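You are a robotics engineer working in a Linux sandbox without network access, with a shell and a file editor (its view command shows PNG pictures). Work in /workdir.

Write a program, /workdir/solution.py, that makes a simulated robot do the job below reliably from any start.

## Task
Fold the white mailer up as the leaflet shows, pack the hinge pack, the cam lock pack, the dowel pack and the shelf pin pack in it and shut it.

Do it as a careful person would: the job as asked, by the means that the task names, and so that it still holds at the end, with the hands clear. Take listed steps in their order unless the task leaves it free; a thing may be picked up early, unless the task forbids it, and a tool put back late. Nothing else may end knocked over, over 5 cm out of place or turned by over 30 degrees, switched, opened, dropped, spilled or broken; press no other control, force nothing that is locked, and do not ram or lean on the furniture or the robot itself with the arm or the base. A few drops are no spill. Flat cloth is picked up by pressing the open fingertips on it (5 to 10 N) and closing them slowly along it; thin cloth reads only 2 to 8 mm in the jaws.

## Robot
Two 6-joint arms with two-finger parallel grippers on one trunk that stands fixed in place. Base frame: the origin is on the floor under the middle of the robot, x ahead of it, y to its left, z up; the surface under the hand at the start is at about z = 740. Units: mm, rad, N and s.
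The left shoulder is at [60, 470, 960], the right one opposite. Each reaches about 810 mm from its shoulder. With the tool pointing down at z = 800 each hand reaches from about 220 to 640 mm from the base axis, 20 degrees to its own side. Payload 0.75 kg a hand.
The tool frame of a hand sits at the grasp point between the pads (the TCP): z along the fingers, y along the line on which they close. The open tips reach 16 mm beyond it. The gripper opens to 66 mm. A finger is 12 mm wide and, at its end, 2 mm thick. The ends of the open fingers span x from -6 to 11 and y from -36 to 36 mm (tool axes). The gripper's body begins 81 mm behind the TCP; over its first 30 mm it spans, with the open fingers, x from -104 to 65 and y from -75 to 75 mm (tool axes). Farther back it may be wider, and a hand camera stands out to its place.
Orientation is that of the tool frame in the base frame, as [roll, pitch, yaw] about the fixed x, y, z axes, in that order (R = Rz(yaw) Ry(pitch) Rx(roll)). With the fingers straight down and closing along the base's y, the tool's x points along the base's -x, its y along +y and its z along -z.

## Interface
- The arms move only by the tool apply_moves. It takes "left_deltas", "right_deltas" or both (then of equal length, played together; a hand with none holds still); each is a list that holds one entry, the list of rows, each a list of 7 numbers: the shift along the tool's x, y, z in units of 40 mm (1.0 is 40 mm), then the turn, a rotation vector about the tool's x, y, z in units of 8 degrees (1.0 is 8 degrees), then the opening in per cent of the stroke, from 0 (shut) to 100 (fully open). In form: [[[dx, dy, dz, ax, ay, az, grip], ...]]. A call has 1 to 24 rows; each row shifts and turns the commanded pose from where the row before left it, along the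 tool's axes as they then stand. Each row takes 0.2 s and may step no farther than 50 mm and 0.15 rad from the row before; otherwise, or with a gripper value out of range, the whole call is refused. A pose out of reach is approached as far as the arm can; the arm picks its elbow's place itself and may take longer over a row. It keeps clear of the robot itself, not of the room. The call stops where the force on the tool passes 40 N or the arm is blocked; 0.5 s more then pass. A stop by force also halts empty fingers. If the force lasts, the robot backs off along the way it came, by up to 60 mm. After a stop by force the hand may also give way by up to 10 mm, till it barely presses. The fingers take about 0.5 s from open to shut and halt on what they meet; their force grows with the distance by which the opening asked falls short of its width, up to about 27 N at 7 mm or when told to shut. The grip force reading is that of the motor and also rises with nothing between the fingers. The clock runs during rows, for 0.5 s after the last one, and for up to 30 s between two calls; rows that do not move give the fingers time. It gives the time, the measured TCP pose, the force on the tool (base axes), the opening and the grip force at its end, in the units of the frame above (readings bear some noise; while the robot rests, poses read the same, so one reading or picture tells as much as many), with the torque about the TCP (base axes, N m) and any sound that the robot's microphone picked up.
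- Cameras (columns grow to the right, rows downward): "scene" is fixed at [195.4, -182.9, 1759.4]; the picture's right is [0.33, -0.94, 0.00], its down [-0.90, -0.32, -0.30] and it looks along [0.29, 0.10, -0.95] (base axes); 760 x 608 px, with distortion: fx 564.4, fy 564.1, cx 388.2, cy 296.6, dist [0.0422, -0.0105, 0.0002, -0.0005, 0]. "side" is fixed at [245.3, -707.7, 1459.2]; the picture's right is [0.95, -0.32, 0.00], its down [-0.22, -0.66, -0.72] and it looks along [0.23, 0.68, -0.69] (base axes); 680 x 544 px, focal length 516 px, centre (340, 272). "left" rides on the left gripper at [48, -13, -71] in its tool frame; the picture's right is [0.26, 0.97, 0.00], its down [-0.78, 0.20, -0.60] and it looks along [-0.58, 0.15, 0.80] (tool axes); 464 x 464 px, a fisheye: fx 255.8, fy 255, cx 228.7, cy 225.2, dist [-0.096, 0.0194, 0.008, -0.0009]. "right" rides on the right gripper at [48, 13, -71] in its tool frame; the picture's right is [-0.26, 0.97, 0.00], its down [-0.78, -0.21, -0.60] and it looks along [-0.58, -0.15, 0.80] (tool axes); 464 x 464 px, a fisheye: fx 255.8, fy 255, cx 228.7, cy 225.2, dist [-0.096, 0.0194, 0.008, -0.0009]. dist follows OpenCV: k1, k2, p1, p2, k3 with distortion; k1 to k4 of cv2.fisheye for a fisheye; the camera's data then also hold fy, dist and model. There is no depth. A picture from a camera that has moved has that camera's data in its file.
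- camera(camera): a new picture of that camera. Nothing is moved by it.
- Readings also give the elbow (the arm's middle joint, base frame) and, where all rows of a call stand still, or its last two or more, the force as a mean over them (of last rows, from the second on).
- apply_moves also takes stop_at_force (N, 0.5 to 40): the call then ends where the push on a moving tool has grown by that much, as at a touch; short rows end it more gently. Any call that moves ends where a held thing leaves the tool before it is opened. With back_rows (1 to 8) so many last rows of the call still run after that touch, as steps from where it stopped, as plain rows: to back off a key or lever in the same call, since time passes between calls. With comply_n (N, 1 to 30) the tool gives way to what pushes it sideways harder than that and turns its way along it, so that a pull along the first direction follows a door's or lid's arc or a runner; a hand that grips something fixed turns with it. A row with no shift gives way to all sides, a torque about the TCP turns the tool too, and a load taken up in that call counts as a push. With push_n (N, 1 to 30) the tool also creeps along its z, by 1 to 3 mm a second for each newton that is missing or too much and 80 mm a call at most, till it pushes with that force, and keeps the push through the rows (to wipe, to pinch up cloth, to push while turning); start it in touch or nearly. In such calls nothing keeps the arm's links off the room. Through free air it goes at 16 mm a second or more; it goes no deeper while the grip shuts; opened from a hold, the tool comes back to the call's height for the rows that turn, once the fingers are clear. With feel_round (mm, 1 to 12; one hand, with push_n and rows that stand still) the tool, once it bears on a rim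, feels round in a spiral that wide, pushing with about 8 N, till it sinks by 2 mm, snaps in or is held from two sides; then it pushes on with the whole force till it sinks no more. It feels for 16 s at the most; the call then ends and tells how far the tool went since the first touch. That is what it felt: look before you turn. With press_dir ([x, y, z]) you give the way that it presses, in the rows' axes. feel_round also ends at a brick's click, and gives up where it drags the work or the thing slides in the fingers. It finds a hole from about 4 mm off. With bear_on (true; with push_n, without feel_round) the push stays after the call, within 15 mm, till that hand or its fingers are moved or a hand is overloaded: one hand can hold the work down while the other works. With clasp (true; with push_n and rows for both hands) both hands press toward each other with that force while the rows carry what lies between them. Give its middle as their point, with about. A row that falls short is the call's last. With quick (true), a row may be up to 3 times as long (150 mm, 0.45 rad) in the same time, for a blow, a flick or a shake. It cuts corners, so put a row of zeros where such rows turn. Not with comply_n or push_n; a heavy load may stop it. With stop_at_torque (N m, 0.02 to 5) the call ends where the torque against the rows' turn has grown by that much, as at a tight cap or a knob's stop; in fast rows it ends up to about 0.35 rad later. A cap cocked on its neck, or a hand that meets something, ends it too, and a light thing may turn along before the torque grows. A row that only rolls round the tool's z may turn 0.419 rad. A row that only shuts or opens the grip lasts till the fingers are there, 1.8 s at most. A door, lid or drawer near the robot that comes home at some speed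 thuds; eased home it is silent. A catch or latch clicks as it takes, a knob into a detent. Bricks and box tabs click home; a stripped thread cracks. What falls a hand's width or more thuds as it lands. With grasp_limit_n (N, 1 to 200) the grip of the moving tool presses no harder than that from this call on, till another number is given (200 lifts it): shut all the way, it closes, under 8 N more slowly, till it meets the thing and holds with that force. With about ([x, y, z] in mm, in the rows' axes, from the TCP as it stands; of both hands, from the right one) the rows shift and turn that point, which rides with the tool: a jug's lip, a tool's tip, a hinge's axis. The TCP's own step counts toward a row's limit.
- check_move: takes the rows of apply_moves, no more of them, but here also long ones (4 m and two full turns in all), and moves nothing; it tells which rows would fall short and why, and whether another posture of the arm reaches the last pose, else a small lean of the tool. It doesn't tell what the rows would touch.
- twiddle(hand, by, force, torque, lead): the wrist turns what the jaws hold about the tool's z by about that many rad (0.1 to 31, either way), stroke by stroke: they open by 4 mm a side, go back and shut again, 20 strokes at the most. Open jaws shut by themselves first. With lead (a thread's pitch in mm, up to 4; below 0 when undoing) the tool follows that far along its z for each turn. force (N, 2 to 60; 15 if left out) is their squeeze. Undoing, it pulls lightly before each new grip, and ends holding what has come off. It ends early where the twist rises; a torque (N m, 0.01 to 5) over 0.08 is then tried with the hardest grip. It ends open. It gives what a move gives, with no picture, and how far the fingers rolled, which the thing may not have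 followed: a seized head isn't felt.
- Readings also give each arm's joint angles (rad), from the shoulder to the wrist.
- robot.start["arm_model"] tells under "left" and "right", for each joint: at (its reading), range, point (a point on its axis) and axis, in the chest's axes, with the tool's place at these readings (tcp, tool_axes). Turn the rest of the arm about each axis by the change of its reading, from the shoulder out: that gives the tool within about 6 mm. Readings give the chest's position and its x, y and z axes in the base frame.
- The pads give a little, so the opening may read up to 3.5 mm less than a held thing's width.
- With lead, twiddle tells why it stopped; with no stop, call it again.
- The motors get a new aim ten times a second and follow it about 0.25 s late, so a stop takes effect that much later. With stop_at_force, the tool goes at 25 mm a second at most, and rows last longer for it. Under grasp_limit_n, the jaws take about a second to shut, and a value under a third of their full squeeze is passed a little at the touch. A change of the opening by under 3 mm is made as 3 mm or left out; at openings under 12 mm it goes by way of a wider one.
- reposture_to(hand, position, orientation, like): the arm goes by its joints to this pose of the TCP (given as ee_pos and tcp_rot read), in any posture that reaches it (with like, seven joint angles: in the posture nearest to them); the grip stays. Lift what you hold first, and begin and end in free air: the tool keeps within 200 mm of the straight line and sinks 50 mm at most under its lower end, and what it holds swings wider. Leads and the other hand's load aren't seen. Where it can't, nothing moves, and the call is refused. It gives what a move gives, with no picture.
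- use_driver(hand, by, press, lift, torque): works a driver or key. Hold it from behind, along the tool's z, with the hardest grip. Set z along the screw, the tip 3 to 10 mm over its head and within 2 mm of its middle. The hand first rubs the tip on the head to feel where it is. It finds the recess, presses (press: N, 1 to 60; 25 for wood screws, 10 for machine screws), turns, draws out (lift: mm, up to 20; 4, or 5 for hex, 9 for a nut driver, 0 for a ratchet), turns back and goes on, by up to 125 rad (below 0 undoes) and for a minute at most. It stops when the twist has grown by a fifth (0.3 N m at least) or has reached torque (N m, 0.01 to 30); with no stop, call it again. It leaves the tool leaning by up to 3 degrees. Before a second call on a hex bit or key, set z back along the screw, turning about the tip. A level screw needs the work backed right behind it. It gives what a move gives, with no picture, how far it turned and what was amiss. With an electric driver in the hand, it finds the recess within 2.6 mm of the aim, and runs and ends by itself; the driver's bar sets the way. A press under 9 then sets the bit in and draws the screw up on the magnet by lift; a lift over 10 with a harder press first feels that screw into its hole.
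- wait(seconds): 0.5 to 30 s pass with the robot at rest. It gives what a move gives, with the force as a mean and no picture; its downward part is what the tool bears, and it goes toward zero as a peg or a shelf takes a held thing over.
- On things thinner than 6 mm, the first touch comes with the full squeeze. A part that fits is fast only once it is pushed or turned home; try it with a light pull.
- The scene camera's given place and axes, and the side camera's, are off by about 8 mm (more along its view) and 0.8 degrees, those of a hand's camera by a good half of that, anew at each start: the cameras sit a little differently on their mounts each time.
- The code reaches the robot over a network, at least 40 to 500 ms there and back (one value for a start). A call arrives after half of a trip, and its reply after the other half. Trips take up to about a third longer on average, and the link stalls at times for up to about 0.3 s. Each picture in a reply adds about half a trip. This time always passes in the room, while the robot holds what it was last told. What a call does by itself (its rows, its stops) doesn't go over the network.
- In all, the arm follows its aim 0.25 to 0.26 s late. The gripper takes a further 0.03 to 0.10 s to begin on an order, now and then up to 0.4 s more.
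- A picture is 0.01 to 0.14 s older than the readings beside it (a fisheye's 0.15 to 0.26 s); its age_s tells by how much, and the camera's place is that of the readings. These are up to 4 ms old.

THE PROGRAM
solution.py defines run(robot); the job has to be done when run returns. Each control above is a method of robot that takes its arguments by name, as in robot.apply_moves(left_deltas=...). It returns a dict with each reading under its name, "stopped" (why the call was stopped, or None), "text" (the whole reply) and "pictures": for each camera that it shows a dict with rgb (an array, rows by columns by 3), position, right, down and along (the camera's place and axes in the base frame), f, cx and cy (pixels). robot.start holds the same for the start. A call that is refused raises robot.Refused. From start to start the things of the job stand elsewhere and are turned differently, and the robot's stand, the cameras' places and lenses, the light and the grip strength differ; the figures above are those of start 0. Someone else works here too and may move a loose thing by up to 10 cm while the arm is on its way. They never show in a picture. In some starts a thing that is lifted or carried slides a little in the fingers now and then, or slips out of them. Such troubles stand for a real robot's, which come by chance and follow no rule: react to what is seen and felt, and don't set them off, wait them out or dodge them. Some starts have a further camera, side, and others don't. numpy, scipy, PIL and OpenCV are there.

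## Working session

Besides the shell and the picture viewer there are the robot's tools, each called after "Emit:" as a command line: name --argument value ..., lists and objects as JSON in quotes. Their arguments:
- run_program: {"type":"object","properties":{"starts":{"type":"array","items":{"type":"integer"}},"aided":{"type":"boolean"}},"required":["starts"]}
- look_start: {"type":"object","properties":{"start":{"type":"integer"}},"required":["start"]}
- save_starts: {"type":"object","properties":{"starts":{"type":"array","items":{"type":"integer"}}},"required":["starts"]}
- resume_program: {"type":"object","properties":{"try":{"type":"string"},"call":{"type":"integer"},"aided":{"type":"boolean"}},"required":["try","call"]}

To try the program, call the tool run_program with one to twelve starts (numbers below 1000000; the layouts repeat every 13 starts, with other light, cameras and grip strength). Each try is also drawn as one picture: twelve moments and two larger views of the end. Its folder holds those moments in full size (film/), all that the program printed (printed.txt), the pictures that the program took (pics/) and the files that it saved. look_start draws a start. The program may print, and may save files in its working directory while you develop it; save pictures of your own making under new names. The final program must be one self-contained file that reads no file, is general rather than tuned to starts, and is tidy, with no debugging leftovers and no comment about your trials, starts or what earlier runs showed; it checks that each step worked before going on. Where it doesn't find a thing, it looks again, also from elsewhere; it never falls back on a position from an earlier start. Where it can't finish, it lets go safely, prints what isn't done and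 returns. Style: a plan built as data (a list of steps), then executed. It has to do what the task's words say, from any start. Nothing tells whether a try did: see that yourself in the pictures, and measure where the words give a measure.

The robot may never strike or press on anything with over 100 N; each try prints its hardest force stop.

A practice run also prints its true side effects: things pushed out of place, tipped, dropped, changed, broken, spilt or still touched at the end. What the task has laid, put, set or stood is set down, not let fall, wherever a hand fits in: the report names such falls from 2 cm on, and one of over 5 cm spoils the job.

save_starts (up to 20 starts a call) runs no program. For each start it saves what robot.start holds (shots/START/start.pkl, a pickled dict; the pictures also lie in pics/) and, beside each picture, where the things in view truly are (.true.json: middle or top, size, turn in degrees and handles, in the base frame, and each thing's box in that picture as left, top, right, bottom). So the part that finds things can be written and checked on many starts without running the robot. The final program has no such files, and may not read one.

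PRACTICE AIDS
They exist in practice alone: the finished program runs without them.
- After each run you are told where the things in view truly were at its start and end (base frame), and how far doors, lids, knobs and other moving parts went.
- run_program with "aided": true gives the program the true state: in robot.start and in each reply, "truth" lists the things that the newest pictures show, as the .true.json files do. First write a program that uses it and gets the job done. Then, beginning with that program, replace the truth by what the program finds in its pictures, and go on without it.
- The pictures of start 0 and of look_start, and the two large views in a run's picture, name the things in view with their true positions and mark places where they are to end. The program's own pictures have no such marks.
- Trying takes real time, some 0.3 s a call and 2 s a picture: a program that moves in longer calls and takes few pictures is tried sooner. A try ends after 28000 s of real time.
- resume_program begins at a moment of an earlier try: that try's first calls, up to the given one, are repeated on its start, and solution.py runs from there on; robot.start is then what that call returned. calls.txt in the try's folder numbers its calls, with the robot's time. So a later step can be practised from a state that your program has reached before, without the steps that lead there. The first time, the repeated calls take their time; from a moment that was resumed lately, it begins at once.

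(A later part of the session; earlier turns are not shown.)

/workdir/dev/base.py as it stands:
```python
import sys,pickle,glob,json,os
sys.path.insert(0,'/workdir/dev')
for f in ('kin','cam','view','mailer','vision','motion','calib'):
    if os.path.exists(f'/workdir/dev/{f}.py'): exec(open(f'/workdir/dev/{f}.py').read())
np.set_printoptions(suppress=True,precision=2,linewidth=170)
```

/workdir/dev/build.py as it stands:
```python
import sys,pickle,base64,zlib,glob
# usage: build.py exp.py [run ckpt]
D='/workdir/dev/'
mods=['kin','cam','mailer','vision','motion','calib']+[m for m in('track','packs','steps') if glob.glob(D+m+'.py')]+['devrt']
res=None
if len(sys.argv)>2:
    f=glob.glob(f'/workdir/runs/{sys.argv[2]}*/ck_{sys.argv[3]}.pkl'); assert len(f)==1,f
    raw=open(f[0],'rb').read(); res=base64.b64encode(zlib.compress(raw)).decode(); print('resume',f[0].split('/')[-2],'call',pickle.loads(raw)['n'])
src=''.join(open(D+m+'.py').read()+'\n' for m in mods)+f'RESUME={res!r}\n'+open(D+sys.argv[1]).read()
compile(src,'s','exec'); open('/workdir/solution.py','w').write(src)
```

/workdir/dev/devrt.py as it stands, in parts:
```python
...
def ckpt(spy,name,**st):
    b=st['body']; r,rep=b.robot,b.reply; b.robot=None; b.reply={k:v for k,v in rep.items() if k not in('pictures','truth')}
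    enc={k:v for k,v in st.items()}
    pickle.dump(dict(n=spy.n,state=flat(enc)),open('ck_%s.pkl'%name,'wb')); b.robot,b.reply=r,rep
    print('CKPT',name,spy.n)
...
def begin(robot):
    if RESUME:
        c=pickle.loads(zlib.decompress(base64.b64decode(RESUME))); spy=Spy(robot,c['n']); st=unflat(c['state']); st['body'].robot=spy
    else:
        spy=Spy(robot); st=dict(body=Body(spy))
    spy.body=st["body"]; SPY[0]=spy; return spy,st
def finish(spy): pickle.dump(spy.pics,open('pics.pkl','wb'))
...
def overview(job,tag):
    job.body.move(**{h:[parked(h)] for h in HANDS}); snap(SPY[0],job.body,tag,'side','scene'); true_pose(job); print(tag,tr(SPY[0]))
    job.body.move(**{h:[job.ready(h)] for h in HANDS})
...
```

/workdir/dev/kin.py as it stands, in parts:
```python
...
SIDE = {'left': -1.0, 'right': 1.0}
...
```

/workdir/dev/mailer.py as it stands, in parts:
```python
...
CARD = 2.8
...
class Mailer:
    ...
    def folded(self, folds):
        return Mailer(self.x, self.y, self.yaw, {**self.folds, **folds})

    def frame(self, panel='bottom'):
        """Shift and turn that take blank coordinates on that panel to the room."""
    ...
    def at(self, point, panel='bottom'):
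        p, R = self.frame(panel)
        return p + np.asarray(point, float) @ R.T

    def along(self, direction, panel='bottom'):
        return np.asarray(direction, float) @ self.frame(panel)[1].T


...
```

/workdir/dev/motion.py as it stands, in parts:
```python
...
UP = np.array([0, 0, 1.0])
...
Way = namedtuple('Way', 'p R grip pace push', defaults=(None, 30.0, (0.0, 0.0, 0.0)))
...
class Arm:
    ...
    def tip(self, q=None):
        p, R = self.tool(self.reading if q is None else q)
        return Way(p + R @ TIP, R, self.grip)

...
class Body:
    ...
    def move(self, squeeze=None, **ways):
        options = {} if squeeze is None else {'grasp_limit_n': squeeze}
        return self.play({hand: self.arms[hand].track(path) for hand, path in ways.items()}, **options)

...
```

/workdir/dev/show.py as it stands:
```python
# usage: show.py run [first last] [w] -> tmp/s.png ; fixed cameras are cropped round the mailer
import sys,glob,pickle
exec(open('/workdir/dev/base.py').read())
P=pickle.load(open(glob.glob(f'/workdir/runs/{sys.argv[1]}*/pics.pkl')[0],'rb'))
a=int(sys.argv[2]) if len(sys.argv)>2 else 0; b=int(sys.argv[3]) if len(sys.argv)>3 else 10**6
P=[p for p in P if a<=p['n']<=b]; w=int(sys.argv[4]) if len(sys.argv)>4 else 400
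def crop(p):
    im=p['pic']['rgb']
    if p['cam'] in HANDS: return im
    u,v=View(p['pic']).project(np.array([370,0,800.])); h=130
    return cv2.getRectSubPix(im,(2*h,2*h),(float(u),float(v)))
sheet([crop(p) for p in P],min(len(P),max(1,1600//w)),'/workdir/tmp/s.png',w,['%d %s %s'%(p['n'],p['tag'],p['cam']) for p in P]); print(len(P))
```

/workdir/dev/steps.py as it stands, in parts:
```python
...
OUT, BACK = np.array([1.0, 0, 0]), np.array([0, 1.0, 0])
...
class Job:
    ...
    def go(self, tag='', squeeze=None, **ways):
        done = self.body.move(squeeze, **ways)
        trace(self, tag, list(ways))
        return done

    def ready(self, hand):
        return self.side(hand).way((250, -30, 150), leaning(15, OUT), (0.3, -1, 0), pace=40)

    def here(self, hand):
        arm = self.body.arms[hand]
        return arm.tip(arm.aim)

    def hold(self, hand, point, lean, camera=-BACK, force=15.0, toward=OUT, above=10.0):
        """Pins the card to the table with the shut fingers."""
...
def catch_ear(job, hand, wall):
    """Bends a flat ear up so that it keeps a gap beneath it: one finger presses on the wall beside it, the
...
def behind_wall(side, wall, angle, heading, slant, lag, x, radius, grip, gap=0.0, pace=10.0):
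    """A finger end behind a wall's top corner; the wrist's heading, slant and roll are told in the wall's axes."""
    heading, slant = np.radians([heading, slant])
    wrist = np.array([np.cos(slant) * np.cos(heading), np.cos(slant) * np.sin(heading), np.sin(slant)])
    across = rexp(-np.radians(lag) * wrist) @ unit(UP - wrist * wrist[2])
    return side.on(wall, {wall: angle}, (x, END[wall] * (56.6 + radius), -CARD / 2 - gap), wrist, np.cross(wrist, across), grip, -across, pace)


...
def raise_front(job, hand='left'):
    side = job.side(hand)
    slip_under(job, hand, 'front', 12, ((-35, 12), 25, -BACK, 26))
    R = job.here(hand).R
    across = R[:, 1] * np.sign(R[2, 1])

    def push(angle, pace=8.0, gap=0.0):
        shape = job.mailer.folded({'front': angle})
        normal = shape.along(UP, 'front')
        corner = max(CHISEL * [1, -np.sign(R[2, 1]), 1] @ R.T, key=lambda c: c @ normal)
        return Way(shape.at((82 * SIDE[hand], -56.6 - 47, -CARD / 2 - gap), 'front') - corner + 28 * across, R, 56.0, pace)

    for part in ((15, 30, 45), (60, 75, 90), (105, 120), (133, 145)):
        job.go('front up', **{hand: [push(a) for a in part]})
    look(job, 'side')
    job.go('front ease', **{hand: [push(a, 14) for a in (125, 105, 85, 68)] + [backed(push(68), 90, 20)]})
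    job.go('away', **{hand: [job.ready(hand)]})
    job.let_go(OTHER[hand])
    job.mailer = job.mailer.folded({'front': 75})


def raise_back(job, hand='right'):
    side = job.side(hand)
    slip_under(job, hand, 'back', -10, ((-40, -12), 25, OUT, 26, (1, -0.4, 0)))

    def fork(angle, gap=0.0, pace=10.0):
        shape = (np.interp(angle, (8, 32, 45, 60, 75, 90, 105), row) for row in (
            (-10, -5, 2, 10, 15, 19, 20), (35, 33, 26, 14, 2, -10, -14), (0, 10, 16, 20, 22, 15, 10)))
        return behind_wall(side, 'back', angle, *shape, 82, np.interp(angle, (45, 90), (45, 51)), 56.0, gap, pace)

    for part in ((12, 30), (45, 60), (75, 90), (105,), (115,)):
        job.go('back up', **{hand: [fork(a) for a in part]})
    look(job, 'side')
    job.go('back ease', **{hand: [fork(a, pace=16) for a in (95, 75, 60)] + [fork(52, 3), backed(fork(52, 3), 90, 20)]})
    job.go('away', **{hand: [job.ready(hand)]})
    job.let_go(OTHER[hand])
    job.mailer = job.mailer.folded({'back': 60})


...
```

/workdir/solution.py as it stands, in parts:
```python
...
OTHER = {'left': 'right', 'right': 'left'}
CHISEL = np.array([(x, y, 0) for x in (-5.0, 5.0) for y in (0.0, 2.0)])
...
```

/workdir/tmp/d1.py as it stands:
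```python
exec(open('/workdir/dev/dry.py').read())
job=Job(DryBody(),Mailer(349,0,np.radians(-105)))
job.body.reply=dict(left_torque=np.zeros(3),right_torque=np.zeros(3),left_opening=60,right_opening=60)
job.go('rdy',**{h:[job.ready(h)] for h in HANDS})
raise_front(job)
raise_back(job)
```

```bash
cd /workdir/dev; cat kin.py cam.py calib.py vision.py; ls ../start0/pics
```

```text
import numpy as np
from scipy.spatial.transform import Rotation as Rot

HANDS = ('left', 'right')
SIDE = {'left': -1.0, 'right': 1.0}
UPPER_ARM = np.array([59.6, 0.0, 300.0])
FOREARM, HAND = 300.0, 199.8
Q_LOW = np.array([-3.054, -1.815, 0.035, -3.054, -1.832, -3.054])
Q_HIGH = np.array([3.054, 1.221, 3.106, 3.054, 2.199, 3.054])


def rz(a):
    c, s = np.cos(a), np.sin(a)
    return np.array([[c, -s, 0], [s, c, 0], [0, 0, 1.0]])


def ry(a):
    c, s = np.cos(a), np.sin(a)
    return np.array([[c, 0, s], [0, 1.0, 0], [-s, 0, c]])


def rx(a):
    c, s = np.cos(a), np.sin(a)
    return np.array([[1.0, 0, 0], [0, c, -s], [0, s, c]])


def rexp(v):
    return Rot.from_rotvec(np.asarray(v, float)).as_matrix()


def rlog(R):
    return Rot.from_matrix(R).as_rotvec()


def unit(v):
    v = np.asarray(v, float)
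    return v / np.linalg.norm(v)


def shoulder(hand):
    return np.array([60.0, -470.0 * SIDE[hand], 960.0])


def chain(hand, q):
    """Points on the six joint axes, the axes, and the tool's pose."""
    s = SIDE[hand]
    R1 = rz(s * q[0])
    R2 = R1 @ ry(q[1])
    R3 = R2 @ ry(q[2])
    R4 = R3 @ rz(s * q[3])
    R5 = R4 @ ry(q[4])
    R6 = R5 @ rz(s * q[5])
    S = shoulder(hand)
    E = S + R2 @ UPPER_ARM
    W = E + R3[:, 2] * FOREARM
    points = np.array([S, S, E, W, W, W])
    axes = np.array([s * R1[:, 2], R1[:, 1], R1[:, 1], s * R3[:, 2], R4[:, 1], s * R5[:, 2]])
    return points, axes, W + R6[:, 2] * HAND, R6


def fk(hand, q):
    return chain(hand, q)[2:]


def jacobian(hand, q):
    points, axes, p, _ = chain(hand, q)
    return np.vstack([np.cross(axes, p - points).T, axes.T])


def weight_torques(hand, q):
    """About how hard the arm's own weight loads each joint (N m)."""
    points, axes, p, R = chain(hand, q)
    S, E, W = points[[0, 2, 3]]
    torques = np.zeros(6)
    for mass, middle, joints in ((0.8, S + 0.7 * (E - S), 2), (0.75, E + 0.55 * (W - E), 4), (1.0, p + R @ [-12, 0, -110], 6)):
        torques[:joints] += np.sum(axes * np.cross(middle - points, [0, 0, -0.00981 * mass]), 1)[:joints]
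    return torques


def ik(hand, p, R):
    """Elbow-up, wrist-down joint angles for a tool pose (the nearest ones if it is out of reach)."""
    s = SIDE[hand]
    w = np.asarray(p, float) - R[:, 2] * HAND - shoulder(hand)
    azimuth = np.arctan2(w[1], w[0])
    r, d = np.hypot(w[0], w[1]), np.linalg.norm(w)
    a, bend = np.linalg.norm(UPPER_ARM), np.arctan2(UPPER_ARM[0], UPPER_ARM[2])
    elbow = np.arccos(np.clip((d * d - a * a - FOREARM ** 2) / (2 * a * FOREARM), -1, 1))
    lift = np.arctan2(r, w[2]) - np.arctan2(FOREARM * np.sin(elbow), a + FOREARM * np.cos(elbow)) - bend
    elbow += bend
    M = (rz(azimuth) @ ry(lift + elbow)).T @ R
    return np.array([s * azimuth, lift, elbow, s * np.arctan2(M[1, 2], M[0, 2]),
                     np.arccos(np.clip(M[2, 2], -1, 1)), s * np.arctan2(M[2, 1], -M[2, 0])])


def joints_of(reply, hand):
    return np.delete(np.array(reply[hand + '_joint angles'], float), 2)


def pose_of(reply, hand):
    return (np.array(reply[hand + '_ee_pos'], float),
            Rot.from_euler('xyz', reply[hand + '_tcp_rot']).as_matrix())
import cv2


class View:
    """A picture with the pose and lens of its camera."""

    def __init__(self, picture, pose=None):
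        self.rgb = picture['rgb']
        self.focal = np.array([picture['f'], picture.get('fy', picture['f'])], float)
        self.centre = np.array([picture['cx'], picture['cy']], float)
        self.fisheye = picture.get('model') == 'fisheye'
        self.dist = np.array(picture.get('dist', np.zeros(5)), float)
        if pose is None:
            u, _, vt = np.linalg.svd(np.column_stack([picture['right'], picture['down'], picture['along']]))
            pose = np.array(picture['position'], float), u @ vt
        self.p, self.R = pose

    def project(self, points, pose=None):
        p, R = pose or (self.p, self.R)
        c = (np.asarray(points, float) - p) @ R
        k = self.dist
        if self.fisheye:
            r = np.maximum(np.hypot(c[..., 0], c[..., 1]), 1e-9)
            t = np.minimum(np.arctan2(r, c[..., 2]), 1.6)
            t2 = t * t
            xy = c[..., :2] * (t * (1 + t2 * (k[0] + t2 * (k[1] + t2 * (k[2] + t2 * k[3])))) / r)[..., None]
        else:
            x, y = c[..., 0] / c[..., 2], c[..., 1] / c[..., 2]
            r2 = x * x + y * y
            g = 1 + r2 * (k[0] + r2 * (k[1] + r2 * k[4]))
            xy = np.stack([x * g + 2 * k[2] * x * y + k[3] * (r2 + 2 * x * x),
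                           y * g + k[2] * (r2 + 2 * y * y) + 2 * k[3] * x * y], -1)
        return xy * self.focal + self.centre

    def rays(self, pixels):
        xy = ((np.asarray(pixels, float) - self.centre) / self.focal).reshape(-1, 1, 2)
        if self.fisheye:
            xy = cv2.fisheye.undistortPoints(xy, np.eye(3), self.dist)
        else:
            xy = cv2.undistortPoints(xy, np.eye(3), self.dist)
        d = np.column_stack([xy.reshape(-1, 2), np.ones(len(xy))]) @ self.R.T
        return d / np.linalg.norm(d, axis=1, keepdims=True)

    def on_plane(self, pixels, z):
        d = self.rays(pixels)
        return self.p + d * ((z - self.p[2]) / d[:, 2:])

    def sample(self, points, image=None):
        uv = self.project(points).astype(np.float32)
        return cv2.remap(self.rgb if image is None else image, uv[..., 0], uv[..., 1], cv2.INTER_LINEAR)
# ---------------------------------------------------------------- calibrating on the flat blank

ARM_SPREAD = np.r_[0.02, 0.02, 0.02, 0.07, 0.07, 0.07, 6, 6, 3, 0.005, 0.005, 0.002, 4, 4, 4.5, 0.006, 0.006, 0.006]
CAMERA_SPREAD = np.r_[8, 8, 12, 0.012, 0.012, 0.012]


def whitener(information, floor):
    spread = 0.3 ** 2 * np.linalg.inv(information + np.diag(1e-6 / POSE_SCALE ** 2)) + np.diag(np.square(floor))
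    return np.linalg.inv(np.linalg.cholesky(spread))


def pose_gap(a, b):
    return np.r_[a[0] - b[0], rlog(a[1] @ b[1].T)]


class Calibration:
    """Joins pictures of the blank and of the fingers into the errors of the arms and the cameras."""

    def __init__(self, body, mailer):
        self.body, self.mailer = body, mailer
        self.sightings, self.mounts, self.given = [], [], {}

    def add_blank(self, camera, view, search):
        pose, information, count = camera_from_blank(view, self.mailer, search)
        if count < 90:
            return False
        if camera in self.body.arms:
            q, floor = self.body.arms[camera].reading, [0.3] * 3 + [0.0012] * 3
        else:
            q, floor = None, [0.1] * 3 + [0.0001] * 3
            self.given.setdefault(camera, (view.p, view.R))
        self.sightings.append((camera, q, self.mailer.frame(), pose, whitener(information, floor)))
        return True

    def add_fingers(self, hand, view):
        pose, information, count = camera_from_fingers(view, self.body.arms[hand].mount(), self.body.reply[hand + '_opening'])
        if count >= 30:
            self.mounts.append((hand, pose, whitener(information, [0.5] * 3 + [0.004] * 3)))

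    def solve(self):
        arms, cameras = self.body.arms, list(self.given)

        def unpack(x):
            errors = {hand: x[3 + 18 * i:21 + 18 * i] * ARM_SPREAD for i, hand in enumerate(HANDS)}
            fixed = {c: nudged(self.given[c], x[39 + 6 * i:45 + 6 * i] * CAMERA_SPREAD) for i, c in enumerate(cameras)}
            return Mailer(x[0], x[1], x[2] / 100), errors, fixed

        def misfit(x):
            mailer, errors, fixed = unpack(x)
            p, R = mailer.frame()
            parts = [x[3:]]
            for camera, q, (p0, R0), seen, weight in self.sightings:
                c, C = fixed[camera] if q is None else arms[camera].camera(q, errors[camera])
                parts.append(weight @ pose_gap((p0 + R0 @ R.T @ (c - p), R0 @ R.T @ C), seen))
            for hand, seen, weight in self.mounts:
                parts.append(weight @ pose_gap(arms[hand].mount(errors[hand]), seen))
            return np.concatenate(parts)

        x = np.r_[self.mailer.x, self.mailer.y, self.mailer.yaw * 100, np.zeros(36 + 6 * len(cameras))]
        x = least_squares(misfit, x).x
        fit = least_squares(misfit, x, loss='soft_l1', f_scale=2.0)
        self.mailer, errors, fixed = unpack(fit.x)
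        self.body.fixed.update(fixed)
        for hand in HANDS:
            arms[hand].errors = errors[hand]
        return np.abs(fit.fun[len(x) - 3:]).reshape(-1, 6).max(1)


def parked(hand):
    return Way(np.array([290.0, -480 * SIDE[hand], 985.0]), DOWN, 66.0, 40.0)


def survey_ways(arm, mailer):
    """Poses with very different wrist angles from which the hand camera sees the blank."""
    s, ways = SIDE[arm.hand], []
    middle = mailer.at((0, 50, 0))
    for heading, lean, tilt, distance in ((0.9, 0.35, 0.0, 250), (0.0, 0.15, 0.35, 200), (-0.3, 0.0, 0.2, 130), (0.8, 0.1, -0.4, 170),
                                          (1.9, 0.15, 0.25, 160), (1.7, 0.55, -0.1, 130), (1.1, -0.2, 0.0, 120)):
        R = rz(s * heading) @ ry(-lean) @ rx(s * tilt) @ DOWN
        p = middle - R @ [-0.42, 0, 0.9] * distance
        p[0], p[2] = max(p[0], 260), max(p[2], 850)
        while arm.room(p, R) < 0.1 and np.linalg.norm(p - middle) < 400:
            p = p + 10 * unit(shoulder(arm.hand) + [200, 0, 0] - p)
        if arm.room(p, R) >= 0.1:
            ways.append(Way(p, R, 66.0, 40.0))
    return ways


def calibrate(body):
    for hand, arm in body.arms.items():
        body.reposture(hand, arm.joints(*parked(hand)[:2]))
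    scene = body.look('scene')
    mailer, share = find_blank(scene)
    calibration = Calibration(body, mailer)
    if share < 0.4 or not calibration.add_blank('scene', scene, 0):
        raise Unfinished('the flat mailer was not found')
    calibration.solve()
    if 'side' in body.fixed:
        calibration.add_blank('side', body.look('side'), 0)
    for hand, arm in body.arms.items():
        for i, way in enumerate(survey_ways(arm, calibration.mailer)):
            body.move(**{hand: [way] * 3})
            arm.learn_softness()
            view = body.look(hand)
            if i < 2:
                calibration.add_fingers(hand, view)
            calibration.add_blank(hand, view, 12 if i == 0 else 6)
            gaps = calibration.solve()
        body.move(**{hand: [parked(hand)]})
    print('calibration', gaps.round(1))
    return calibration.mailer

# ---------------------------------------------------------------- seeing
from scipy.optimize import least_squares

FINGER_EDGES = np.array([(7.8, 0.5, 16.4), (-2.1, 0.05, 15.6), (19, 25.5, -39), (-26.5, 6.9, -52.5)])
POSE_SCALE = np.array([1, 1, 1, 0.005, 0.005, 0.005])


def pixels_at(image, uv):
    flat = uv.reshape(-1, uv.shape[-2], 2).astype(np.float32)
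    return cv2.remap(image, flat[..., 0], flat[..., 1], cv2.INTER_LINEAR).reshape(uv.shape[:-1] + image.shape[2:])


def nudged(pose, x):
    return pose[0] + x[:3], rexp(x[3:6]) @ pose[1]


def card_images(view):
    """How white each pixel is (1 for lit card), and where no part of the robot is in the way."""
    smooth = cv2.GaussianBlur(view.rgb.astype(np.float32), (0, 0), 0.7)
    white = 0.6 * smooth[..., 2] + 0.4 * smooth[..., 1]
    level = np.percentile(white, 97)
    dark = cv2.morphologyEx((smooth.max(2) < 0.36 * level).astype(np.uint8), cv2.MORPH_OPEN, np.ones((7, 7), np.uint8))
    return white / level, 1 - cv2.dilate(dark, np.ones((7, 7), np.uint8)).astype(np.float32)


def find_edges(view, pose, image, clear, points, tangents, inside, reach, contrast=0.05):
    """Searches across each model edge for the steepest fall in the image, seen from inside."""
    uv = view.project(points, pose)
    t = view.project(points + 0.5 * tangents, pose) - uv
    t /= np.linalg.norm(t, axis=1, keepdims=True) + 1e-9
    n = np.column_stack([t[:, 1], -t[:, 0]])
    n *= np.where(np.sum(n * (uv - view.project(inside, pose)), 1) < 0, -1, 1)[:, None]
    s = np.arange(-reach - 1, reach + 1.01, 0.5)
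    line = uv[:, None] + n[:, None] * s[None, :, None]
    profile = sum(pixels_at(image, line + k * t[:, None]) for k in (-1, 0, 1)) / 3
    free = pixels_at(clear, line) > 0.99
    fall = (profile[:, :-2] - profile[:, 2:]) * (free[:, :-2] & free[:, 2:])
    k = np.clip(np.argmax(fall * (1 - 0.3 * (s[1:-1] / (reach + 1)) ** 2), 1), 1, fall.shape[1] - 2)
    a, b, c = (fall[np.arange(len(k)), k + j] for j in (-1, 0, 1))
    offset = s[k + 1] + 0.25 * np.clip((a - c) / np.minimum(a - 2 * b + c, -1e-6), -2, 2)
    found = (b > contrast) & (a > 0) & (c > 0) & (b >= a) & (b >= c) & free[:, len(s) // 2]
    return uv + n * offset[:, None], n, found


def fit_camera(view, pose, image, clear, points, tangents, inside, reaches, leash=None):
    """Moves a camera's pose till known edges lie on the picture's. Gives pose, information, inliers."""
    first = pose
    for reach in reaches:
        target, n, found = find_edges(view, pose, image, clear, points, tangents, inside, reach)
        if found.sum() < 15:
            return pose, np.zeros((6, 6)), 0

        def misfit(x):
            p, R = nudged(pose, x)
            gaps = np.sum((view.project(points[found], (p, R)) - target[found]) * n[found], 1)
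            return np.r_[gaps, 0 * x if leash is None else np.r_[p - first[0], rlog(R @ first[1].T)] * leash]

        fit = least_squares(misfit, np.zeros(6), loss='cauchy', f_scale=reach / 4, x_scale=POSE_SCALE)
        pose = nudged(pose, fit.x)
    return pose, fit.jac[:-6].T @ fit.jac[:-6], int(np.sum(np.abs(fit.fun[:-6]) < 0.7))


def camera_from_blank(view, mailer, search):
    """The true pose of a camera, from its picture of the flat blank. search: degrees to try."""
    white, clear = card_images(view)
    points, normals = outline_samples()
    points, normals = mailer.at(points), mailer.along(normals)
    pose = view.p, view.R
    for step, count in ((2.0, int(search / 2)), (0.7, 2 if search else 0)):
        angles = np.radians(step * np.arange(-count, count + 1))
        pairs = np.stack([points - 3 * step * normals, points + 3 * step * normals])[:, ::2]
        pivot = pose[0] + pose[1] @ [0, -15, 80]
        turns = Rot.from_rotvec(np.stack(np.meshgrid(angles, angles, angles), -1).reshape(-1, 3)).as_matrix()
        poses = [(pivot + turn @ (pose[0] - pivot), turn @ pose[1]) for turn in turns]

        def contrast(candidate):
            uv = view.project(pairs, candidate)
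            inner, outer = pixels_at(white, uv)
            return np.sum(np.clip(inner - outer, -0.2, 0.2) * pixels_at(clear, uv).min(0))

        pose = max(poses, key=contrast)
    return fit_camera(view, pose, white, clear, points, np.cross([0, 0, 1.0], normals), points - normals, (10, 7, 4, 3, 2))


def camera_from_fingers(view, mount, opening):
    """The true pose of a hand camera in its tool frame, from the outline of the open fingers."""
    near, far, back, root = FINGER_EDGES
    points, tangents, inside = [], [], []
    for s in (1, -1):
        flip, shift = np.array([1, s, 1]), np.array([0, opening / 2, 0])
        for a, b, parts in ((near, far, (0.25, 0.5, 0.75)), (near, back, np.linspace(0.06, 0.7, 10)),
                            (far, root, np.linspace(0.06, 0.8, 10))):
            for u in parts:
                points.append((a + u * (b - a) + shift) * flip)
                tangents.append(unit(b - a) * flip)
                inside.append((FINGER_EDGES.mean(0) + shift) * flip)
    grey = cv2.GaussianBlur(view.rgb.astype(np.float32).mean(2), (0, 0), 0.7)
    darkness = -np.minimum(grey / np.percentile(grey, 90), 0.62)
    pose = mount
    for image, reaches in ((darkness, (28, 20, 12, 6)), (-grey / np.percentile(grey, 90), (3, 2))):
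        pose, information, count = fit_camera(view, pose, image, np.ones_like(grey), np.array(points), np.array(tangents),
                                              np.array(inside), reaches, 0.15 / np.array([4, 4, 4, 0.006, 0.006, 0.006]))
    return pose, information, count


def top_view(view, z, x_range, y_range, mm):
    """The picture laid out on a level plane: rows along x, columns along y."""
    x, y = np.meshgrid(np.arange(*x_range, mm), np.arange(*y_range, mm), indexing='ij')
    return np.stack([x, y, np.full(x.shape, z)], -1)


def find_blank(view):
    """Searches a fixed camera's picture for the flat blank. Gives the mailer and the share of its outline seen."""
    white, clear = card_images(view)
    mm = 4.0
    grid = top_view(view, TABLE + CARD, (-200, 1100), (-800, 800), mm)
    white, clear = view.sample(grid, white), view.sample(grid, clear) > 0.99
    points, normals = outline_samples(8.0)
    best = (-np.inf, None)
    xs, ys = np.meshgrid(np.arange(200, 600, mm), np.arange(-300, 300, mm), indexing='ij')
    i0, j0 = np.rint((np.array([200, -300]) - grid[0, 0, :2]) / mm).astype(int)
    for yaw in np.radians(np.arange(-180, 180, 3.0)):
        inner, outer = (np.rint((points + d * normals) @ rz(yaw).T / mm).astype(int) for d in (-7, 7))
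        score = np.zeros(xs.shape, np.float32)
        for a, b in zip(inner, outer):
            wa, wb = (np.s_[i0 + c[0]:i0 + c[0] + xs.shape[0], j0 + c[1]:j0 + c[1] + xs.shape[1]] for c in (a, b))
            score += np.clip(white[wa] - white[wb], -0.15, 0.15) * (clear[wa] & clear[wb])
        k = np.unravel_index(np.argmax(score), score.shape)
        if score[k] > best[0]:
            best = score[k], Mailer(xs[k], ys[k], yaw)
    return best[1], best[0] / (0.15 * len(points))

000_left.json
000_left.png
000_right.json
000_right.png
000_scene.json
000_scene.png
000_side.json
000_side.png
```

View /workdir/start0/pics/000_side.png

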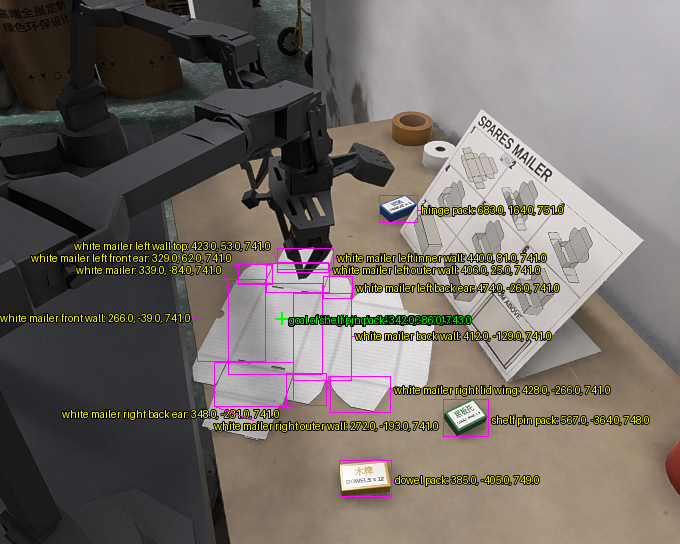

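```bash
cd /workdir/dev; python3 ../tmp/d1.py; ls ../tmp | head -80
```

```text
rdy          l+r rows   7 room 0.75(j2) step 0.13 table 212 plat  66 hands 390 body - fingers -
over         l rows  12 room 0.65(j1) step 0.15 table  77 plat  57 hands 254 body - fingers -
shut         l rows   5 room 0.65(j1) step 0.01 table  77 plat  56 hands 276 body - fingers -
tilt         l rows  21 room 0.40(j1) step 0.04 table  61 plat  39 hands 185 body - fingers -
open         l rows  11 room 0.40(j1) step 0.08 table  61 plat  39 hands 185 body - fingers -
aside        l rows   7 room 0.82(j1) step 0.13 table 151 plat  69 hands 267 body - fingers -
hold         r rows  14 room 0.23(j4) step 0.10 table  59 plat  40 hands 295 body - fingers -
under        l rows  23 room 0.56(j1) step 0.15 table  19 plat  50 hands 152 body - fingers -
hold         r rows  20 room 0.23(j4) step 0.16 table  59 plat  42 hands  51 body - fingers -
front up     l rows   6 room 0.58(j1) step 0.02 table  24 plat  45 hands  47 body - fingers -
front up     l rows   6 room 0.63(j1) step 0.02 table  53 plat  61 hands  28 body - fingers -
front up     l rows   4 room 0.57(j1) step 0.03 table  60 plat  93 hands  10 body - fingers -
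front up     l rows   4 room 0.50(j1) step 0.02 table  47 plat 115 hands   5 body - fingers -
front ease   l rows  13 room 0.53(j1) step 0.04 table  52 plat  71 hands   6 body - fingers -
away         l rows   6 room 0.82(j1) step 0.15 table 130 plat 115 hands 101 body - fingers -
let go       r rows  14 room 0.39(j1) step 0.13 table  59 plat  66 hands 179 body - fingers -
over         r rows  11 room 0.56(j1) step 0.16 table  64 plat  78 hands 259 body - fingers -
shut         r rows   5 room 0.55(j1) step 0.01 table  64 plat 110 hands 282 body - fingers -
tilt         r rows  27 room 0.17(j1) step 0.05 table  56 plat 105 hands 193 body - fingers -
open         r rows  13 room 0.17(j1) step 0.08 table  56 plat 106 hands 193 body - fingers -
aside        r rows   5 room 0.75(j4) step 0.17 table 146 plat  65 hands 279 body - fingers -
hold         l rows  11 room 0.50(j1) step 0.09 table  59 plat 142 hands 295 body - fingers -
under        r rows  31 room 0.55(j1) step 0.18 table  19 plat  73 hands 151 body - fingers -
hold         l rows  31 room 0.43(j1) step 0.07 table  45 plat  58 hands  58 body 17 front fingers -
back up      r rows  21 room 0.13(j3) step 0.04 table  14 plat  67 hands  26 body - fingers -
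back up      r rows  16 room 0.14(j3) step 0.03 table  12 plat  62 hands  19 body - fingers -
back up      r rows  21 room 0.52(j1) step 0.03 table  16 plat  72 hands  36 body - fingers -
back up      r rows  10 room 0.18(j5) step 0.04 table  21 plat  74 hands  40 body - fingers -
   UNREACHABLE right [335. -86. 783.] [ 0.67  0.65  2.23  2.31  0.97 -3.13]
back up      r rows   7 room -0.08(j5) step 0.04 table  13 plat  57 hands  47 body - fingers -
back ease    r rows  35 room -0.02(j5) step 0.07 table  10 plat  41 hands  35 body - fingers -
away         r rows  19 room 0.65(j2) step 0.23 table  36 plat  53 hands  97 body - fingers -
let go       l rows  18 room 0.43(j1) step 0.09 table  45 plat  56 hands 138 body 17 front fingers -
a.png
b.png
blank.png
cal4.pkl
cal9.pkl
d1.py
d2.py
hand.py
kp.py
lay.py
leaf.png
o1.py
o2.py
o3.py
s.png
sag.py
sag2.py
t1.py
t2.py
t3.py
t4.py
t5.py
t6.py
```

```bash
cd /workdir/dev; python3 - <<'E'
s=open('steps.py').read()
s=s.replace("""        return Way(shape.at((82 * SIDE[hand], -56.6 - 47, -CARD / 2 - gap), 'front') - corner + 28 * across, R, 56.0, pace)""",
"""        grip = np.interp(angle, (15, 60), (56, 12))
        return Way(shape.at((82 * SIDE[hand], -56.6 - 47, -CARD / 2 - gap), 'front') - corner + grip / 2 * across, R, grip, pace)""")
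s=s.replace("((-35, 12), 25, -BACK, 26))","((-30, 15), 28, -BACK, 26))")
s=s.replace("(0, 10, 16, 20, 22, 15, 10)))","(0, 10, 16, 20, 22, 20, 24)))")
s=s.replace("(105,), (115,)):\n        job.go('back up'","(105,), (112,)):\n        job.go('back up'")
open('steps.py','w').write(s)
E
python3 ../tmp/d1.py | egrep "front|back|UNR"
cat > exp14.py <<'E'
def run(robot):
    spy,st=begin(robot); b=st['body']; job=Job(b,st['M'])
    try:
        raise_front(job)
        overview(job,'front'); ckpt(spy,'front',body=b,M=job.mailer)
        raise_back(job)
        overview(job,'back'); ckpt(spy,'back',body=b,M=job.mailer)
    finally: finish(spy)
E
python3 build.py exp14.py 026 slid
```

```text
front up     l rows   6 room 0.58(j1) step 0.02 table  24 plat  45 hands  60 body - fingers -
front up     l rows   6 room 0.58(j1) step 0.02 table  38 plat  66 hands  55 body - fingers -
front up     l rows   4 room 0.52(j1) step 0.03 table  42 plat  99 hands  51 body - fingers -
front up     l rows   4 room 0.46(j1) step 0.02 table  29 plat 120 hands  50 body - fingers -
front ease   l rows  13 room 0.49(j1) step 0.04 table  34 plat  77 hands  51 body - fingers -
hold         l rows  31 room 0.43(j1) step 0.07 table  45 plat  58 hands  58 body 17 front fingers -
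back up      r rows  21 room 0.13(j3) step 0.04 table  14 plat  67 hands  26 body - fingers -
back up      r rows  16 room 0.14(j3) step 0.03 table  12 plat  62 hands  19 body - fingers -
back up      r rows  19 room 0.52(j1) step 0.03 table  16 plat  72 hands  35 body - fingers -
back up      r rows   6 room 0.45(j5) step 0.03 table  23 plat  72 hands  35 body - fingers -
back up      r rows   5 room 0.26(j5) step 0.04 table  23 plat  61 hands  40 body - fingers -
back ease    r rows  30 room 0.32(j5) step 0.07 table  10 plat  41 hands  33 body - fingers -
let go       l rows  18 room 0.43(j1) step 0.09 table  45 plat  56 hands 138 body 17 front fingers -
resume 026_start0 call 48
```

Emit:
resume_program --try "026_start0" --call 48 --aided true

```text
start 0: the program ran to its end; ended at 205 s after 46 calls; force stops 1, the hardest at 40 N; side effects: none; picture: runs/027_start0/film.png
truly, at the start (base frame, mm): white mailer middle [339.0, -84.0, 741.0], turned -121.0 degrees; hinge pack middle [683.0, 164.0, 751.0], turned 13.0 degrees; white mailer inside top [342.0, -86.0, 743.0], turned -121.0 degrees; cam lock pack middle [479.0, 331.0, 749.0], turned 121.0 degrees; dowel pack middle [385.0, -405.0, 749.0], turned -13.0 degrees; shelf pin pack middle [567.0, -364.0, 748.0], turned 8.0 degrees; white mailer left front ear middle [329.0, 62.0, 741.0], turned to -0.0 degrees (shut 90.0, open 0.0); white mailer left outer wall middle [406.0, 25.0, 741.0], turned to -0.0 degrees (shut 90.0, open 0.0); white mailer left wall top middle [423.0, 53.0, 741.0], turned to 0.0 degrees (shut 90.0, open 0.0); white mailer left inner wall middle [440.0, 81.0, 741.0], turned to 0.0 degrees (shut 90.0, open 0.0); white mailer front wall middle [266.0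, -39.0, 741.0], turned to 0.0 degrees (shut 90.0, open 0.0); white mailer right back ear middle [348.0, -231.0, 741.0], turned to 0.0 degrees (shut 90.0, open 0.0); white mailer left back ear middle [474.0, -26.0, 741.0], turned to 0.0 degrees (shut 90.0, open 0.0); white mailer right outer wall middle [272.0, -193.0, 741.0], turned to -0.0 degrees (shut 90.0, open 0.0); white mailer right lid wing middle [428.0, -266.0, 741.0], turned to 0.0 degrees (shut 90.0, open 0.0); white mailer back wall middle [412.0, -129.0, 741.0], turned to -0.0 degrees (shut 90.0, open 0.0)
truly, at the end (base frame, mm): white mailer middle [376.0, -31.0, 743.0], turned -92.0 degrees; hinge pack middle [683.0, 164.0, 751.0], turned 13.0 degrees; white mailer inside top [380.0, -31.0, 744.0], turned -92.0 degrees; cam lock pack middle [479.0, 331.0, 749.0], turned 121.0 degrees; dowel pack middle [385.0, -405.0, 749.0], turned -13.0 degrees; shelf pin pack middle [567.0, -364.0, 748.0], turned 8.0 degrees; white mailer left inner wall middle [384.0, 162.0, 744.0], turned to 0.3 degrees (shut 90.0, open 0.0); white mailer right inner wall middle [369.0, -224.0, 743.0], turned to 0.1 degrees (shut 90.0, open 0.0); white mailer left wall top middle [383.0, 130.0, 743.0], turned to 0.5 degrees (shut 90.0, open 0.0); white mailer right wall top middle [370.0, -192.0, 743.0], turned to 0.2 degrees (shut 90.0, open 0.0); white mailer left front ear middle [299.0, 90.0, 760.0], turned to 23.5 degrees (shut 90.0, open 0.0); white mailer left outer wall middle [381.0, 97.0, 743.0], turned to 0.4 degrees (shut 90.0, open 0.0); white mailer right outer wall middle [371.0, -159.0, 743.0], turned to 0.1 degrees (shut 90.0, open 0.0); white mailer right front ear middle [288.0, -147.0, 750.0], turned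 to 0.9 degrees (shut 90.0, open 0.0); white mailer right back ear middle [455.0, -149.0, 759.0], turned to 36.5 degrees (shut 90.0, open 0.0); white mailer left back ear middle [465.0, 86.0, 745.0], turned to 1.3 degrees (shut 90.0, open 0.0)
truly, parts that move: white mailer left front ear turns from 90 (shut) to 0 (open) degrees: -0 at the start, -0 to 46.7 on the way, 23.5 at the end; white mailer left outer wall turns from 90 (shut) to 0 (open) degrees: -0 at the start, -0.3 to 2.3 on the way, 0.4 at the end; white mailer left wall top turns from 90 (shut) to 0 (open) degrees: 0 at the start, 0 to 0.5 on the way, 0.5 at the end; white mailer left inner wall turns from 90 (shut) to 0 (open) degrees: 0 at the start, 0 to 0.3 on the way, 0.3 at the end; white mailer front wall turns from 90 (shut) to 0 (open) degrees: 0 at the start, 0 to 24.9 on the way, 9.8 at the end; white mailer right back ear turns from 90 (shut) to 0 (open) degrees: 0 at the start, 0 to 100.2 on the way, 36.5 at the end; white mailer left back ear turns from 90 (shut) to 0 (open) degrees: 0 at the start, 0 to 2.2 on the way, 1.3 at the end; white mailer right outer wall turns from 90 (shut) to 0 (open) degrees: -0 at the start, -0.1 to 3 on the way, 0.1 at the end
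F[0.8 5.8 0.5] o0  M[378.0, -37.0, 742.0] -93.0 t0 fw=10 lfe=24
65 let go | r [250.5 -30.2 149.7] e[ 0.5 -0.2 -0.3] F[-2.6  2.5  0.1] o0  M[378.0, -37.0, 742.0] -93.0 t0 fw=10 lfe=24 rfe=1
front M[378.0, -37.0, 742.0] -93.0 t0 rbe=1 rfe=1
CKPT front 69
70 over | r [118.9  76.4   2.2] e[ 0.9 -2.6 -0.4] F[ 1.5 -1.  20.6] o65  M[378.0, -37.0, 742.0] -93.0 t0 rbe=1 rfe=1 rlw=1
71 shut | r [117.2  76.4   2.1] e[ 2.7 -2.6 -0.7] F[ 5.5 -4.9 20.1] o61  M[378.0, -37.0, 742.0] -93.0 t0 rbe=2 rfe=1 rlw=1
72 tilt | r [110.8  76.6  18.9] e[ 0.4 -2.4 -1.7] F[ 4.9 -2.2 19.9] o58  M[378.0, -37.0, 742.0] -92.0 t0 rbe=40 rfe=1 rlw=1
73 open | r [119.1  78.4  59.6] e[ 1.1 -0.6 -4.2] F[-4.8  4.1 -2.1] o66  M[378.0, -36.0, 742.0] -92.0 t0 rbe=15 rfe=1 rlw=1
74 aside | r [250.7 -28.7 150.4] e[0.7 1.3 0.4] F[-2.5  2.8  0.7] o56  M[378.0, -36.0, 742.0] -92.0 t0 lfe=24 rbe=15 rfe=1
75 hold | l [-102.1   17.6    1.8] e[ 1.9 -2.4 -1.8] F[-0.6 -2.5 21.8] o0  M[379.0, -37.0, 741.0] -92.0 t0 fw=10 lfe=24
77 under | r [ 71.4 106.5  23.9] e[ 5.2  2.1 -3.1] F[ 6.1 -4.7  5.2] o56  M[379.0, -37.0, 745.0] -92.0 t2 lbe=2 lfe=24 low=2 rbe=29 rlw=1
80 hold | l [ 40.7 -13.4   3.7] e[ 0.7 -1.4 -1.4] F[-0.2  0.6 28.3] o0  M[378.0, -33.0, 741.0] -92.0 t0 bw=11 fw=10 rbe=35 rfe=1 rlw=1
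81 back up | r [76.9 89.5 30.9] e[  9.5  -0.3 -14.8] F[-2.   6.3 -9.5] o57  M[378.0, -33.0, 741.0] -92.0 t0 bw=10 fw=10 low=1 rbe=34 rfe=1 rlw=1
82 back up | r [77.6 65.1 58.4] e[ 3.5  1.7 -3. ] F[ 1.9 -3.3  3.1] o56  M[378.0, -33.0, 741.0] -92.0 t0 bw=8 fw=10 low=1 lid=-1 rbe=100 rfe=1 rlw=1
83 back up | r [85.7 30.9 59.8] e[ 2.5 -1.2 -3.1] F[ 1.2 -1.1 -2.8] o56  M[378.0, -33.0, 741.0] -92.0 t0 bw=9 fw=10 lfe=24 low=1 rbe=100 rfe=1 rlw=1
84 back up | r [86.3 15.2 51.7] e[ 2.4 -2.3 -5.3] F[-1.5  4.1 -3.6] o56  M[378.0, -33.0, 741.0] -92.0 t0 bw=9 fw=10 lfe=24 low=1 rbe=71 rfe=1 rlw=1
85 back up | r [85.9  8.1 47.9] e[ 2.  -2.8 -3.9] F[-0.7  3.9 -3.6] o56  M[378.0, -33.0, 741.0] -92.0 t0 bw=8 fw=10 lfe=24 low=1 rbe=56 rfe=1 rlw=1
88 back ease | r [156.3  53.6  79.8] e[ 0.4 -0.3 -2.4] F[-1.6  3.6 -4.9] o56  M[378.0, -33.0, 741.0] -92.0 t0 bw=7 fw=10 lfe=24 low=1 rbe=36 rfe=1 rlw=1
89 away | r [248.3 -28.6 150.3] e[-1.7  1.4  0.3] F[-2.6  3.6 -0.3] o0  M[378.0, -33.0, 741.0] -92.0 t0 bw=7 fw=10 lbe=1 lfe=24 low=1 rbe=36 rfe=1
90 let go | l [-248.6  -31.4  147.8] e[ 1.4 -1.4 -2.2] F[ 2.7  4.1 -0.9] o0  M[376.0, -31.0, 743.0] -92.0 t1 lbe=1 lfe=24 rbe=36 rfe=1
back M[376.0, -31.0, 743.0] -92.0 t1 rbe=36 rfe=1
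CKPT back 94
```

```bash
cd /workdir; head -24 runs/027_start0/printed.txt; python3 dev/show.py 027
```

```text
49 over | l [-118.   -79.3    0.6] e[-0.  -0.3 -1.1] F[-1.4  1.7 19.9] o66  M[349.0, -1.0, 742.0] -105.0 t0 
50 shut | l [-115.9  -79.9    0.7] e[-1.4 -0.9 -1.1] F[-3.7 -2.5 18.6] o60  M[349.0, -1.0, 742.0] -104.0 t0 lfe=1
51 tilt | l [-109.7  -80.1   17. ] e[ 0.5 -1.1 -2.6] F[-2.6 -0.9 19.5] o58  M[349.0, -1.0, 742.0] -104.0 t0 lfe=39
52 open | l [-117.5  -77.2   62.6] e[ 0.5  1.8 -0.2] F[ 3.3  4.6 -1.5] o66  M[350.0, -1.0, 742.0] -104.0 t0 lfe=14
53 aside | l [-250.8  -29.1  150.7] e[-0.8  0.9  0.7] F[ 1.1 -0.6 -2.7] o56  M[350.0, -1.0, 742.0] -104.0 t0 lfe=14
54 hold | r [103.7 -20.2   1.9] e[-0.3 -0.2 -1.7] F[ 2.1  1.  16. ] o0  M[350.0, -1.0, 741.0] -104.0 t0 
55 under | l [ -68.3 -104.    24.6] e[-2.   1.  -2.3] F[-2.9 -3.8  1.8] o56  M[349.0, -1.0, 747.0] -104.0 t3 lfe=29 rbe=3 rfe=3 row=3
57 hold | r [-30.3  14.6   2.4] e[-0.3 -0.4 -1.3] F[-1.8 -0.5 25. ] o0  M[349.0, -4.0, 742.0] -103.0 t0 fw=11 lfe=37 rbe=1 row=1
   [58] ['stopped in row 5 (right hand): the force on the tool passed its limit at 40 N (the readings are from after the stop); the commanded pose is now the measured one']
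58 front up | l [ -76.6 -106.1   29.1] e[0. 0. 0.] F[-1.1 -0.1  0.1] o27  M[352.0, -10.0, 745.0] -102.0 t3 bw=3 fw=13 lfe=40 rbe=1
59 front up | l [-77.5 -79.4  44.3] e[  1.  -15.5 -10.7] F[ -5.4 -12.2  -0.8] o12  M[367.0, -18.0, 749.0] -101.0 t8 bw=8 fw=25 lfe=47 rbe=1
60 front up | l [-76.3 -56.4  39.1] e[  2.2 -16.2 -10.3] F[ -4.7 -10.7   0.5] o12  M[379.0, -28.0, 749.0] -104.0 t7 bw=7 fw=23 lfe=45 rbe=1
61 front up | l [-77.3 -31.7  29.4] e[ 1.2 -6.9 -6.7] F[-1.5 -6.1  0.9] o12  M[383.0, -38.0, 747.0] -105.0 t4 bw=4 fw=13 lfe=44 lid=1 rfe=1
63 front ease | l [-149.3  -67.1   99.4] e[ 2.5 -1.3 -1.6] F[ 0.5 -1.3 -3.7] o12  M[378.0, -37.0, 742.0] -93.0 t0 fw=10 lfe=24
64 away | l [-248.2  -29.8  149.2] e[ 1.8  0.2 -0.8] F[0.8 5.8 0.5] o0  M[378.0, -37.0, 742.0] -93.0 t0 fw=10 lfe=24
65 let go | r [250.5 -30.2 149.7] e[ 0.5 -0.2 -0.3] F[-2.6  2.5  0.1] o0  M[378.0, -37.0, 742.0] -93.0 t0 fw=10 lfe=24 rfe=1
front M[378.0, -37.0, 742.0] -93.0 t0 rbe=1 rfe=1
CKPT front 69
70 over | r [118.9  76.4   2.2] e[ 0.9 -2.6 -0.4] F[ 1.5 -1.  20.6] o65  M[378.0, -37.0, 742.0] -93.0 t0 rbe=1 rfe=1 rlw=1
71 shut | r [117.2  76.4   2.1] e[ 2.7 -2.6 -0.7] F[ 5.5 -4.9 20.1] o61  M[378.0, -37.0, 742.0] -93.0 t0 rbe=2 rfe=1 rlw=1
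72 tilt | r [110.8  76.6  18.9] e[ 0.4 -2.4 -1.7] F[ 4.9 -2.2 19.9] o58  M[378.0, -37.0, 742.0] -92.0 t0 rbe=40 rfe=1 rlw=1
73 open | r [119.1  78.4  59.6] e[ 1.1 -0.6 -4.2] F[-4.8  4.1 -2.1] o66  M[378.0, -36.0, 742.0] -92.0 t0 rbe=15 rfe=1 rlw=1
74 aside | r [250.7 -28.7 150.4] e[0.7 1.3 0.4] F[-2.5  2.8  0.7] o56  M[378.0, -36.0, 742.0] -92.0 t0 lfe=24 rbe=15 rfe=1
75 hold | l [-102.1   17.6    1.8] e[ 1.9 -2.4 -1.8] F[-0.6 -2.5 21.8] o0  M[379.0, -37.0, 741.0] -92.0 t0 fw=10 lfe=24
8
```

View /workdir/tmp/s.png

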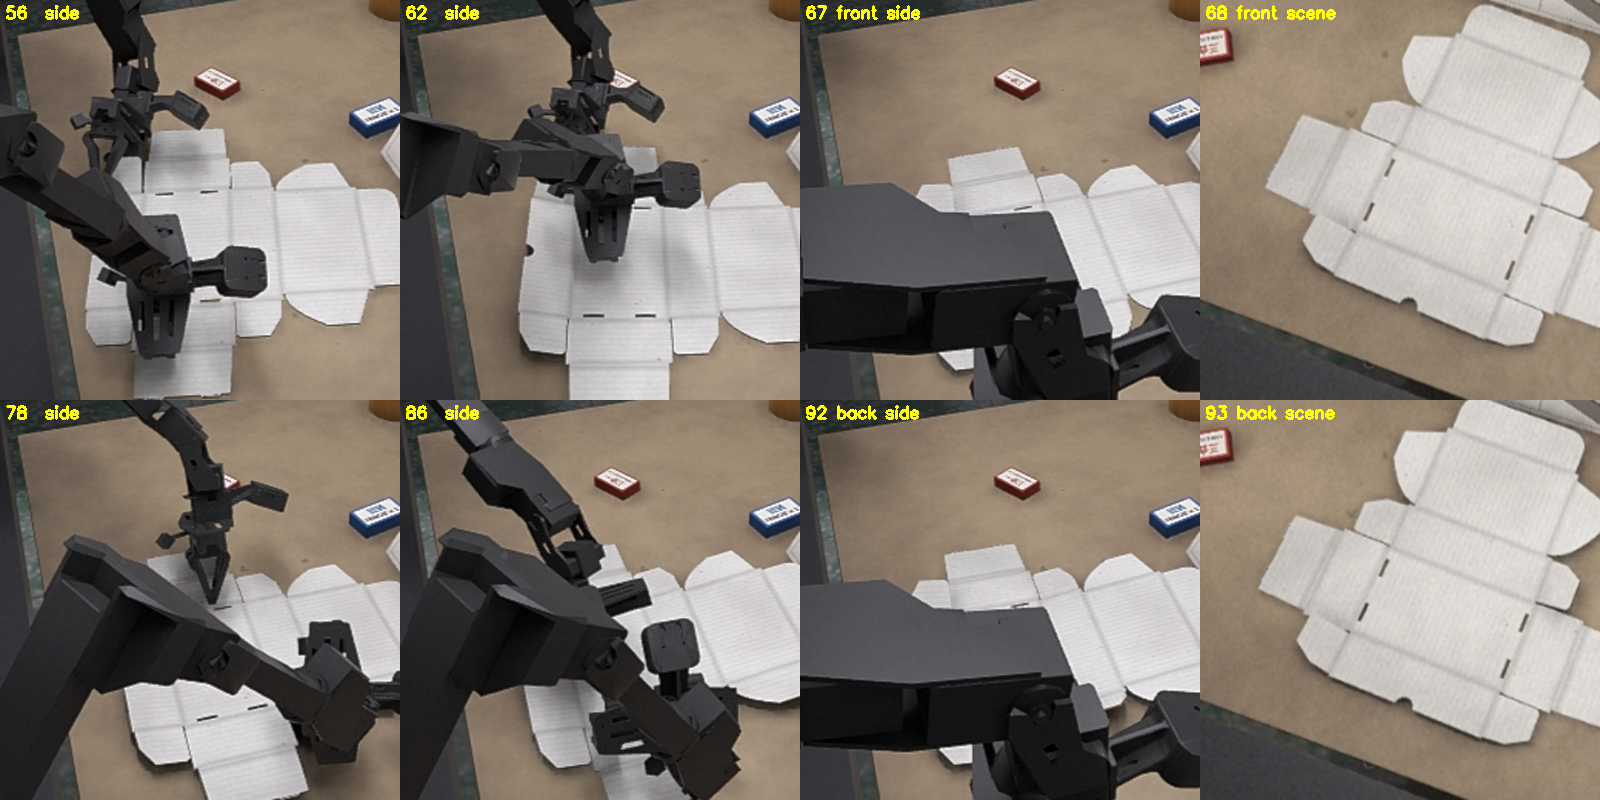

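```bash
cd /workdir/dev; cat > exp15.py <<'E'
def run(robot):
    spy,st=begin(robot); b=st['body']; job=Job(b,st['M']); hand='left'
    global trace
    try:
        side=job.side(hand); wall='front'
        t0=trace; trace=lambda *a:None
        catch_ear(job, hand, wall)
        job.go('aside', **{hand: [job.ready(hand)._replace(grip=56.0)]})
        job.hold(OTHER[hand], (104, 20 * END[wall]), 25, force=15)
        ways = [behind_wall(side, wall, 0, 12, 35, 0, x, 45, 56.0, -z, pace) for x, z, pace in ((175, 50, 35), (158, 9, 15), (150, 5, 6), (130, 4, 6), (76, 4, 7))]
        job.go('under', **{hand: ways})
        ckpt(spy,'under',body=b,M=job.mailer)
        trace=t0
        job.hold('right',(-40,-32),30,-BACK,20,(1,0.5,0),above=25)
        R = job.here(hand).R
        across = R[:, 1] * np.sign(R[2, 1])
        def push(angle, pace=5.0, gap=0.0):
            shape = job.mailer.folded({'front': angle})
            normal = shape.along(UP, 'front')
            corner = max(CHISEL * [1, -np.sign(R[2, 1]), 1] @ R.T, key=lambda c: c @ normal)
            grip = 56
            return Way(shape.at((76 * SIDE[hand], -56.6 - 47, -CARD / 2 - gap), 'front') - corner + grip / 2 * across, R, grip, pace)
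        for a in (10,18,26,34,42,50,60,70,80,90,100,110,100,80,60,40):
            ok=job.body.move(left=[push(a)]*2); A=b.arms['left']; P,Q=job.mailer.frame(); m=spy.truth.get('white mailer',{})
            print(a,'fw',spy.truth.get('front wall',{}).get('now'),'e',Q.T@(A.tip().p-A.tip(A.aim).p),'F',Q.T@b.reply['left_ft_force'],'pin',Q.T@b.reply['right_ft_force'],Q.T@(b.arms['right'].tip().p-P),m.get('centre'),m.get('yaw'),m.get('tilt'))
            if not ok: break
    finally: finish(spy)
E
python3 build.py exp15.py 026 slid
```

```text
resume 026_start0 call 48
```

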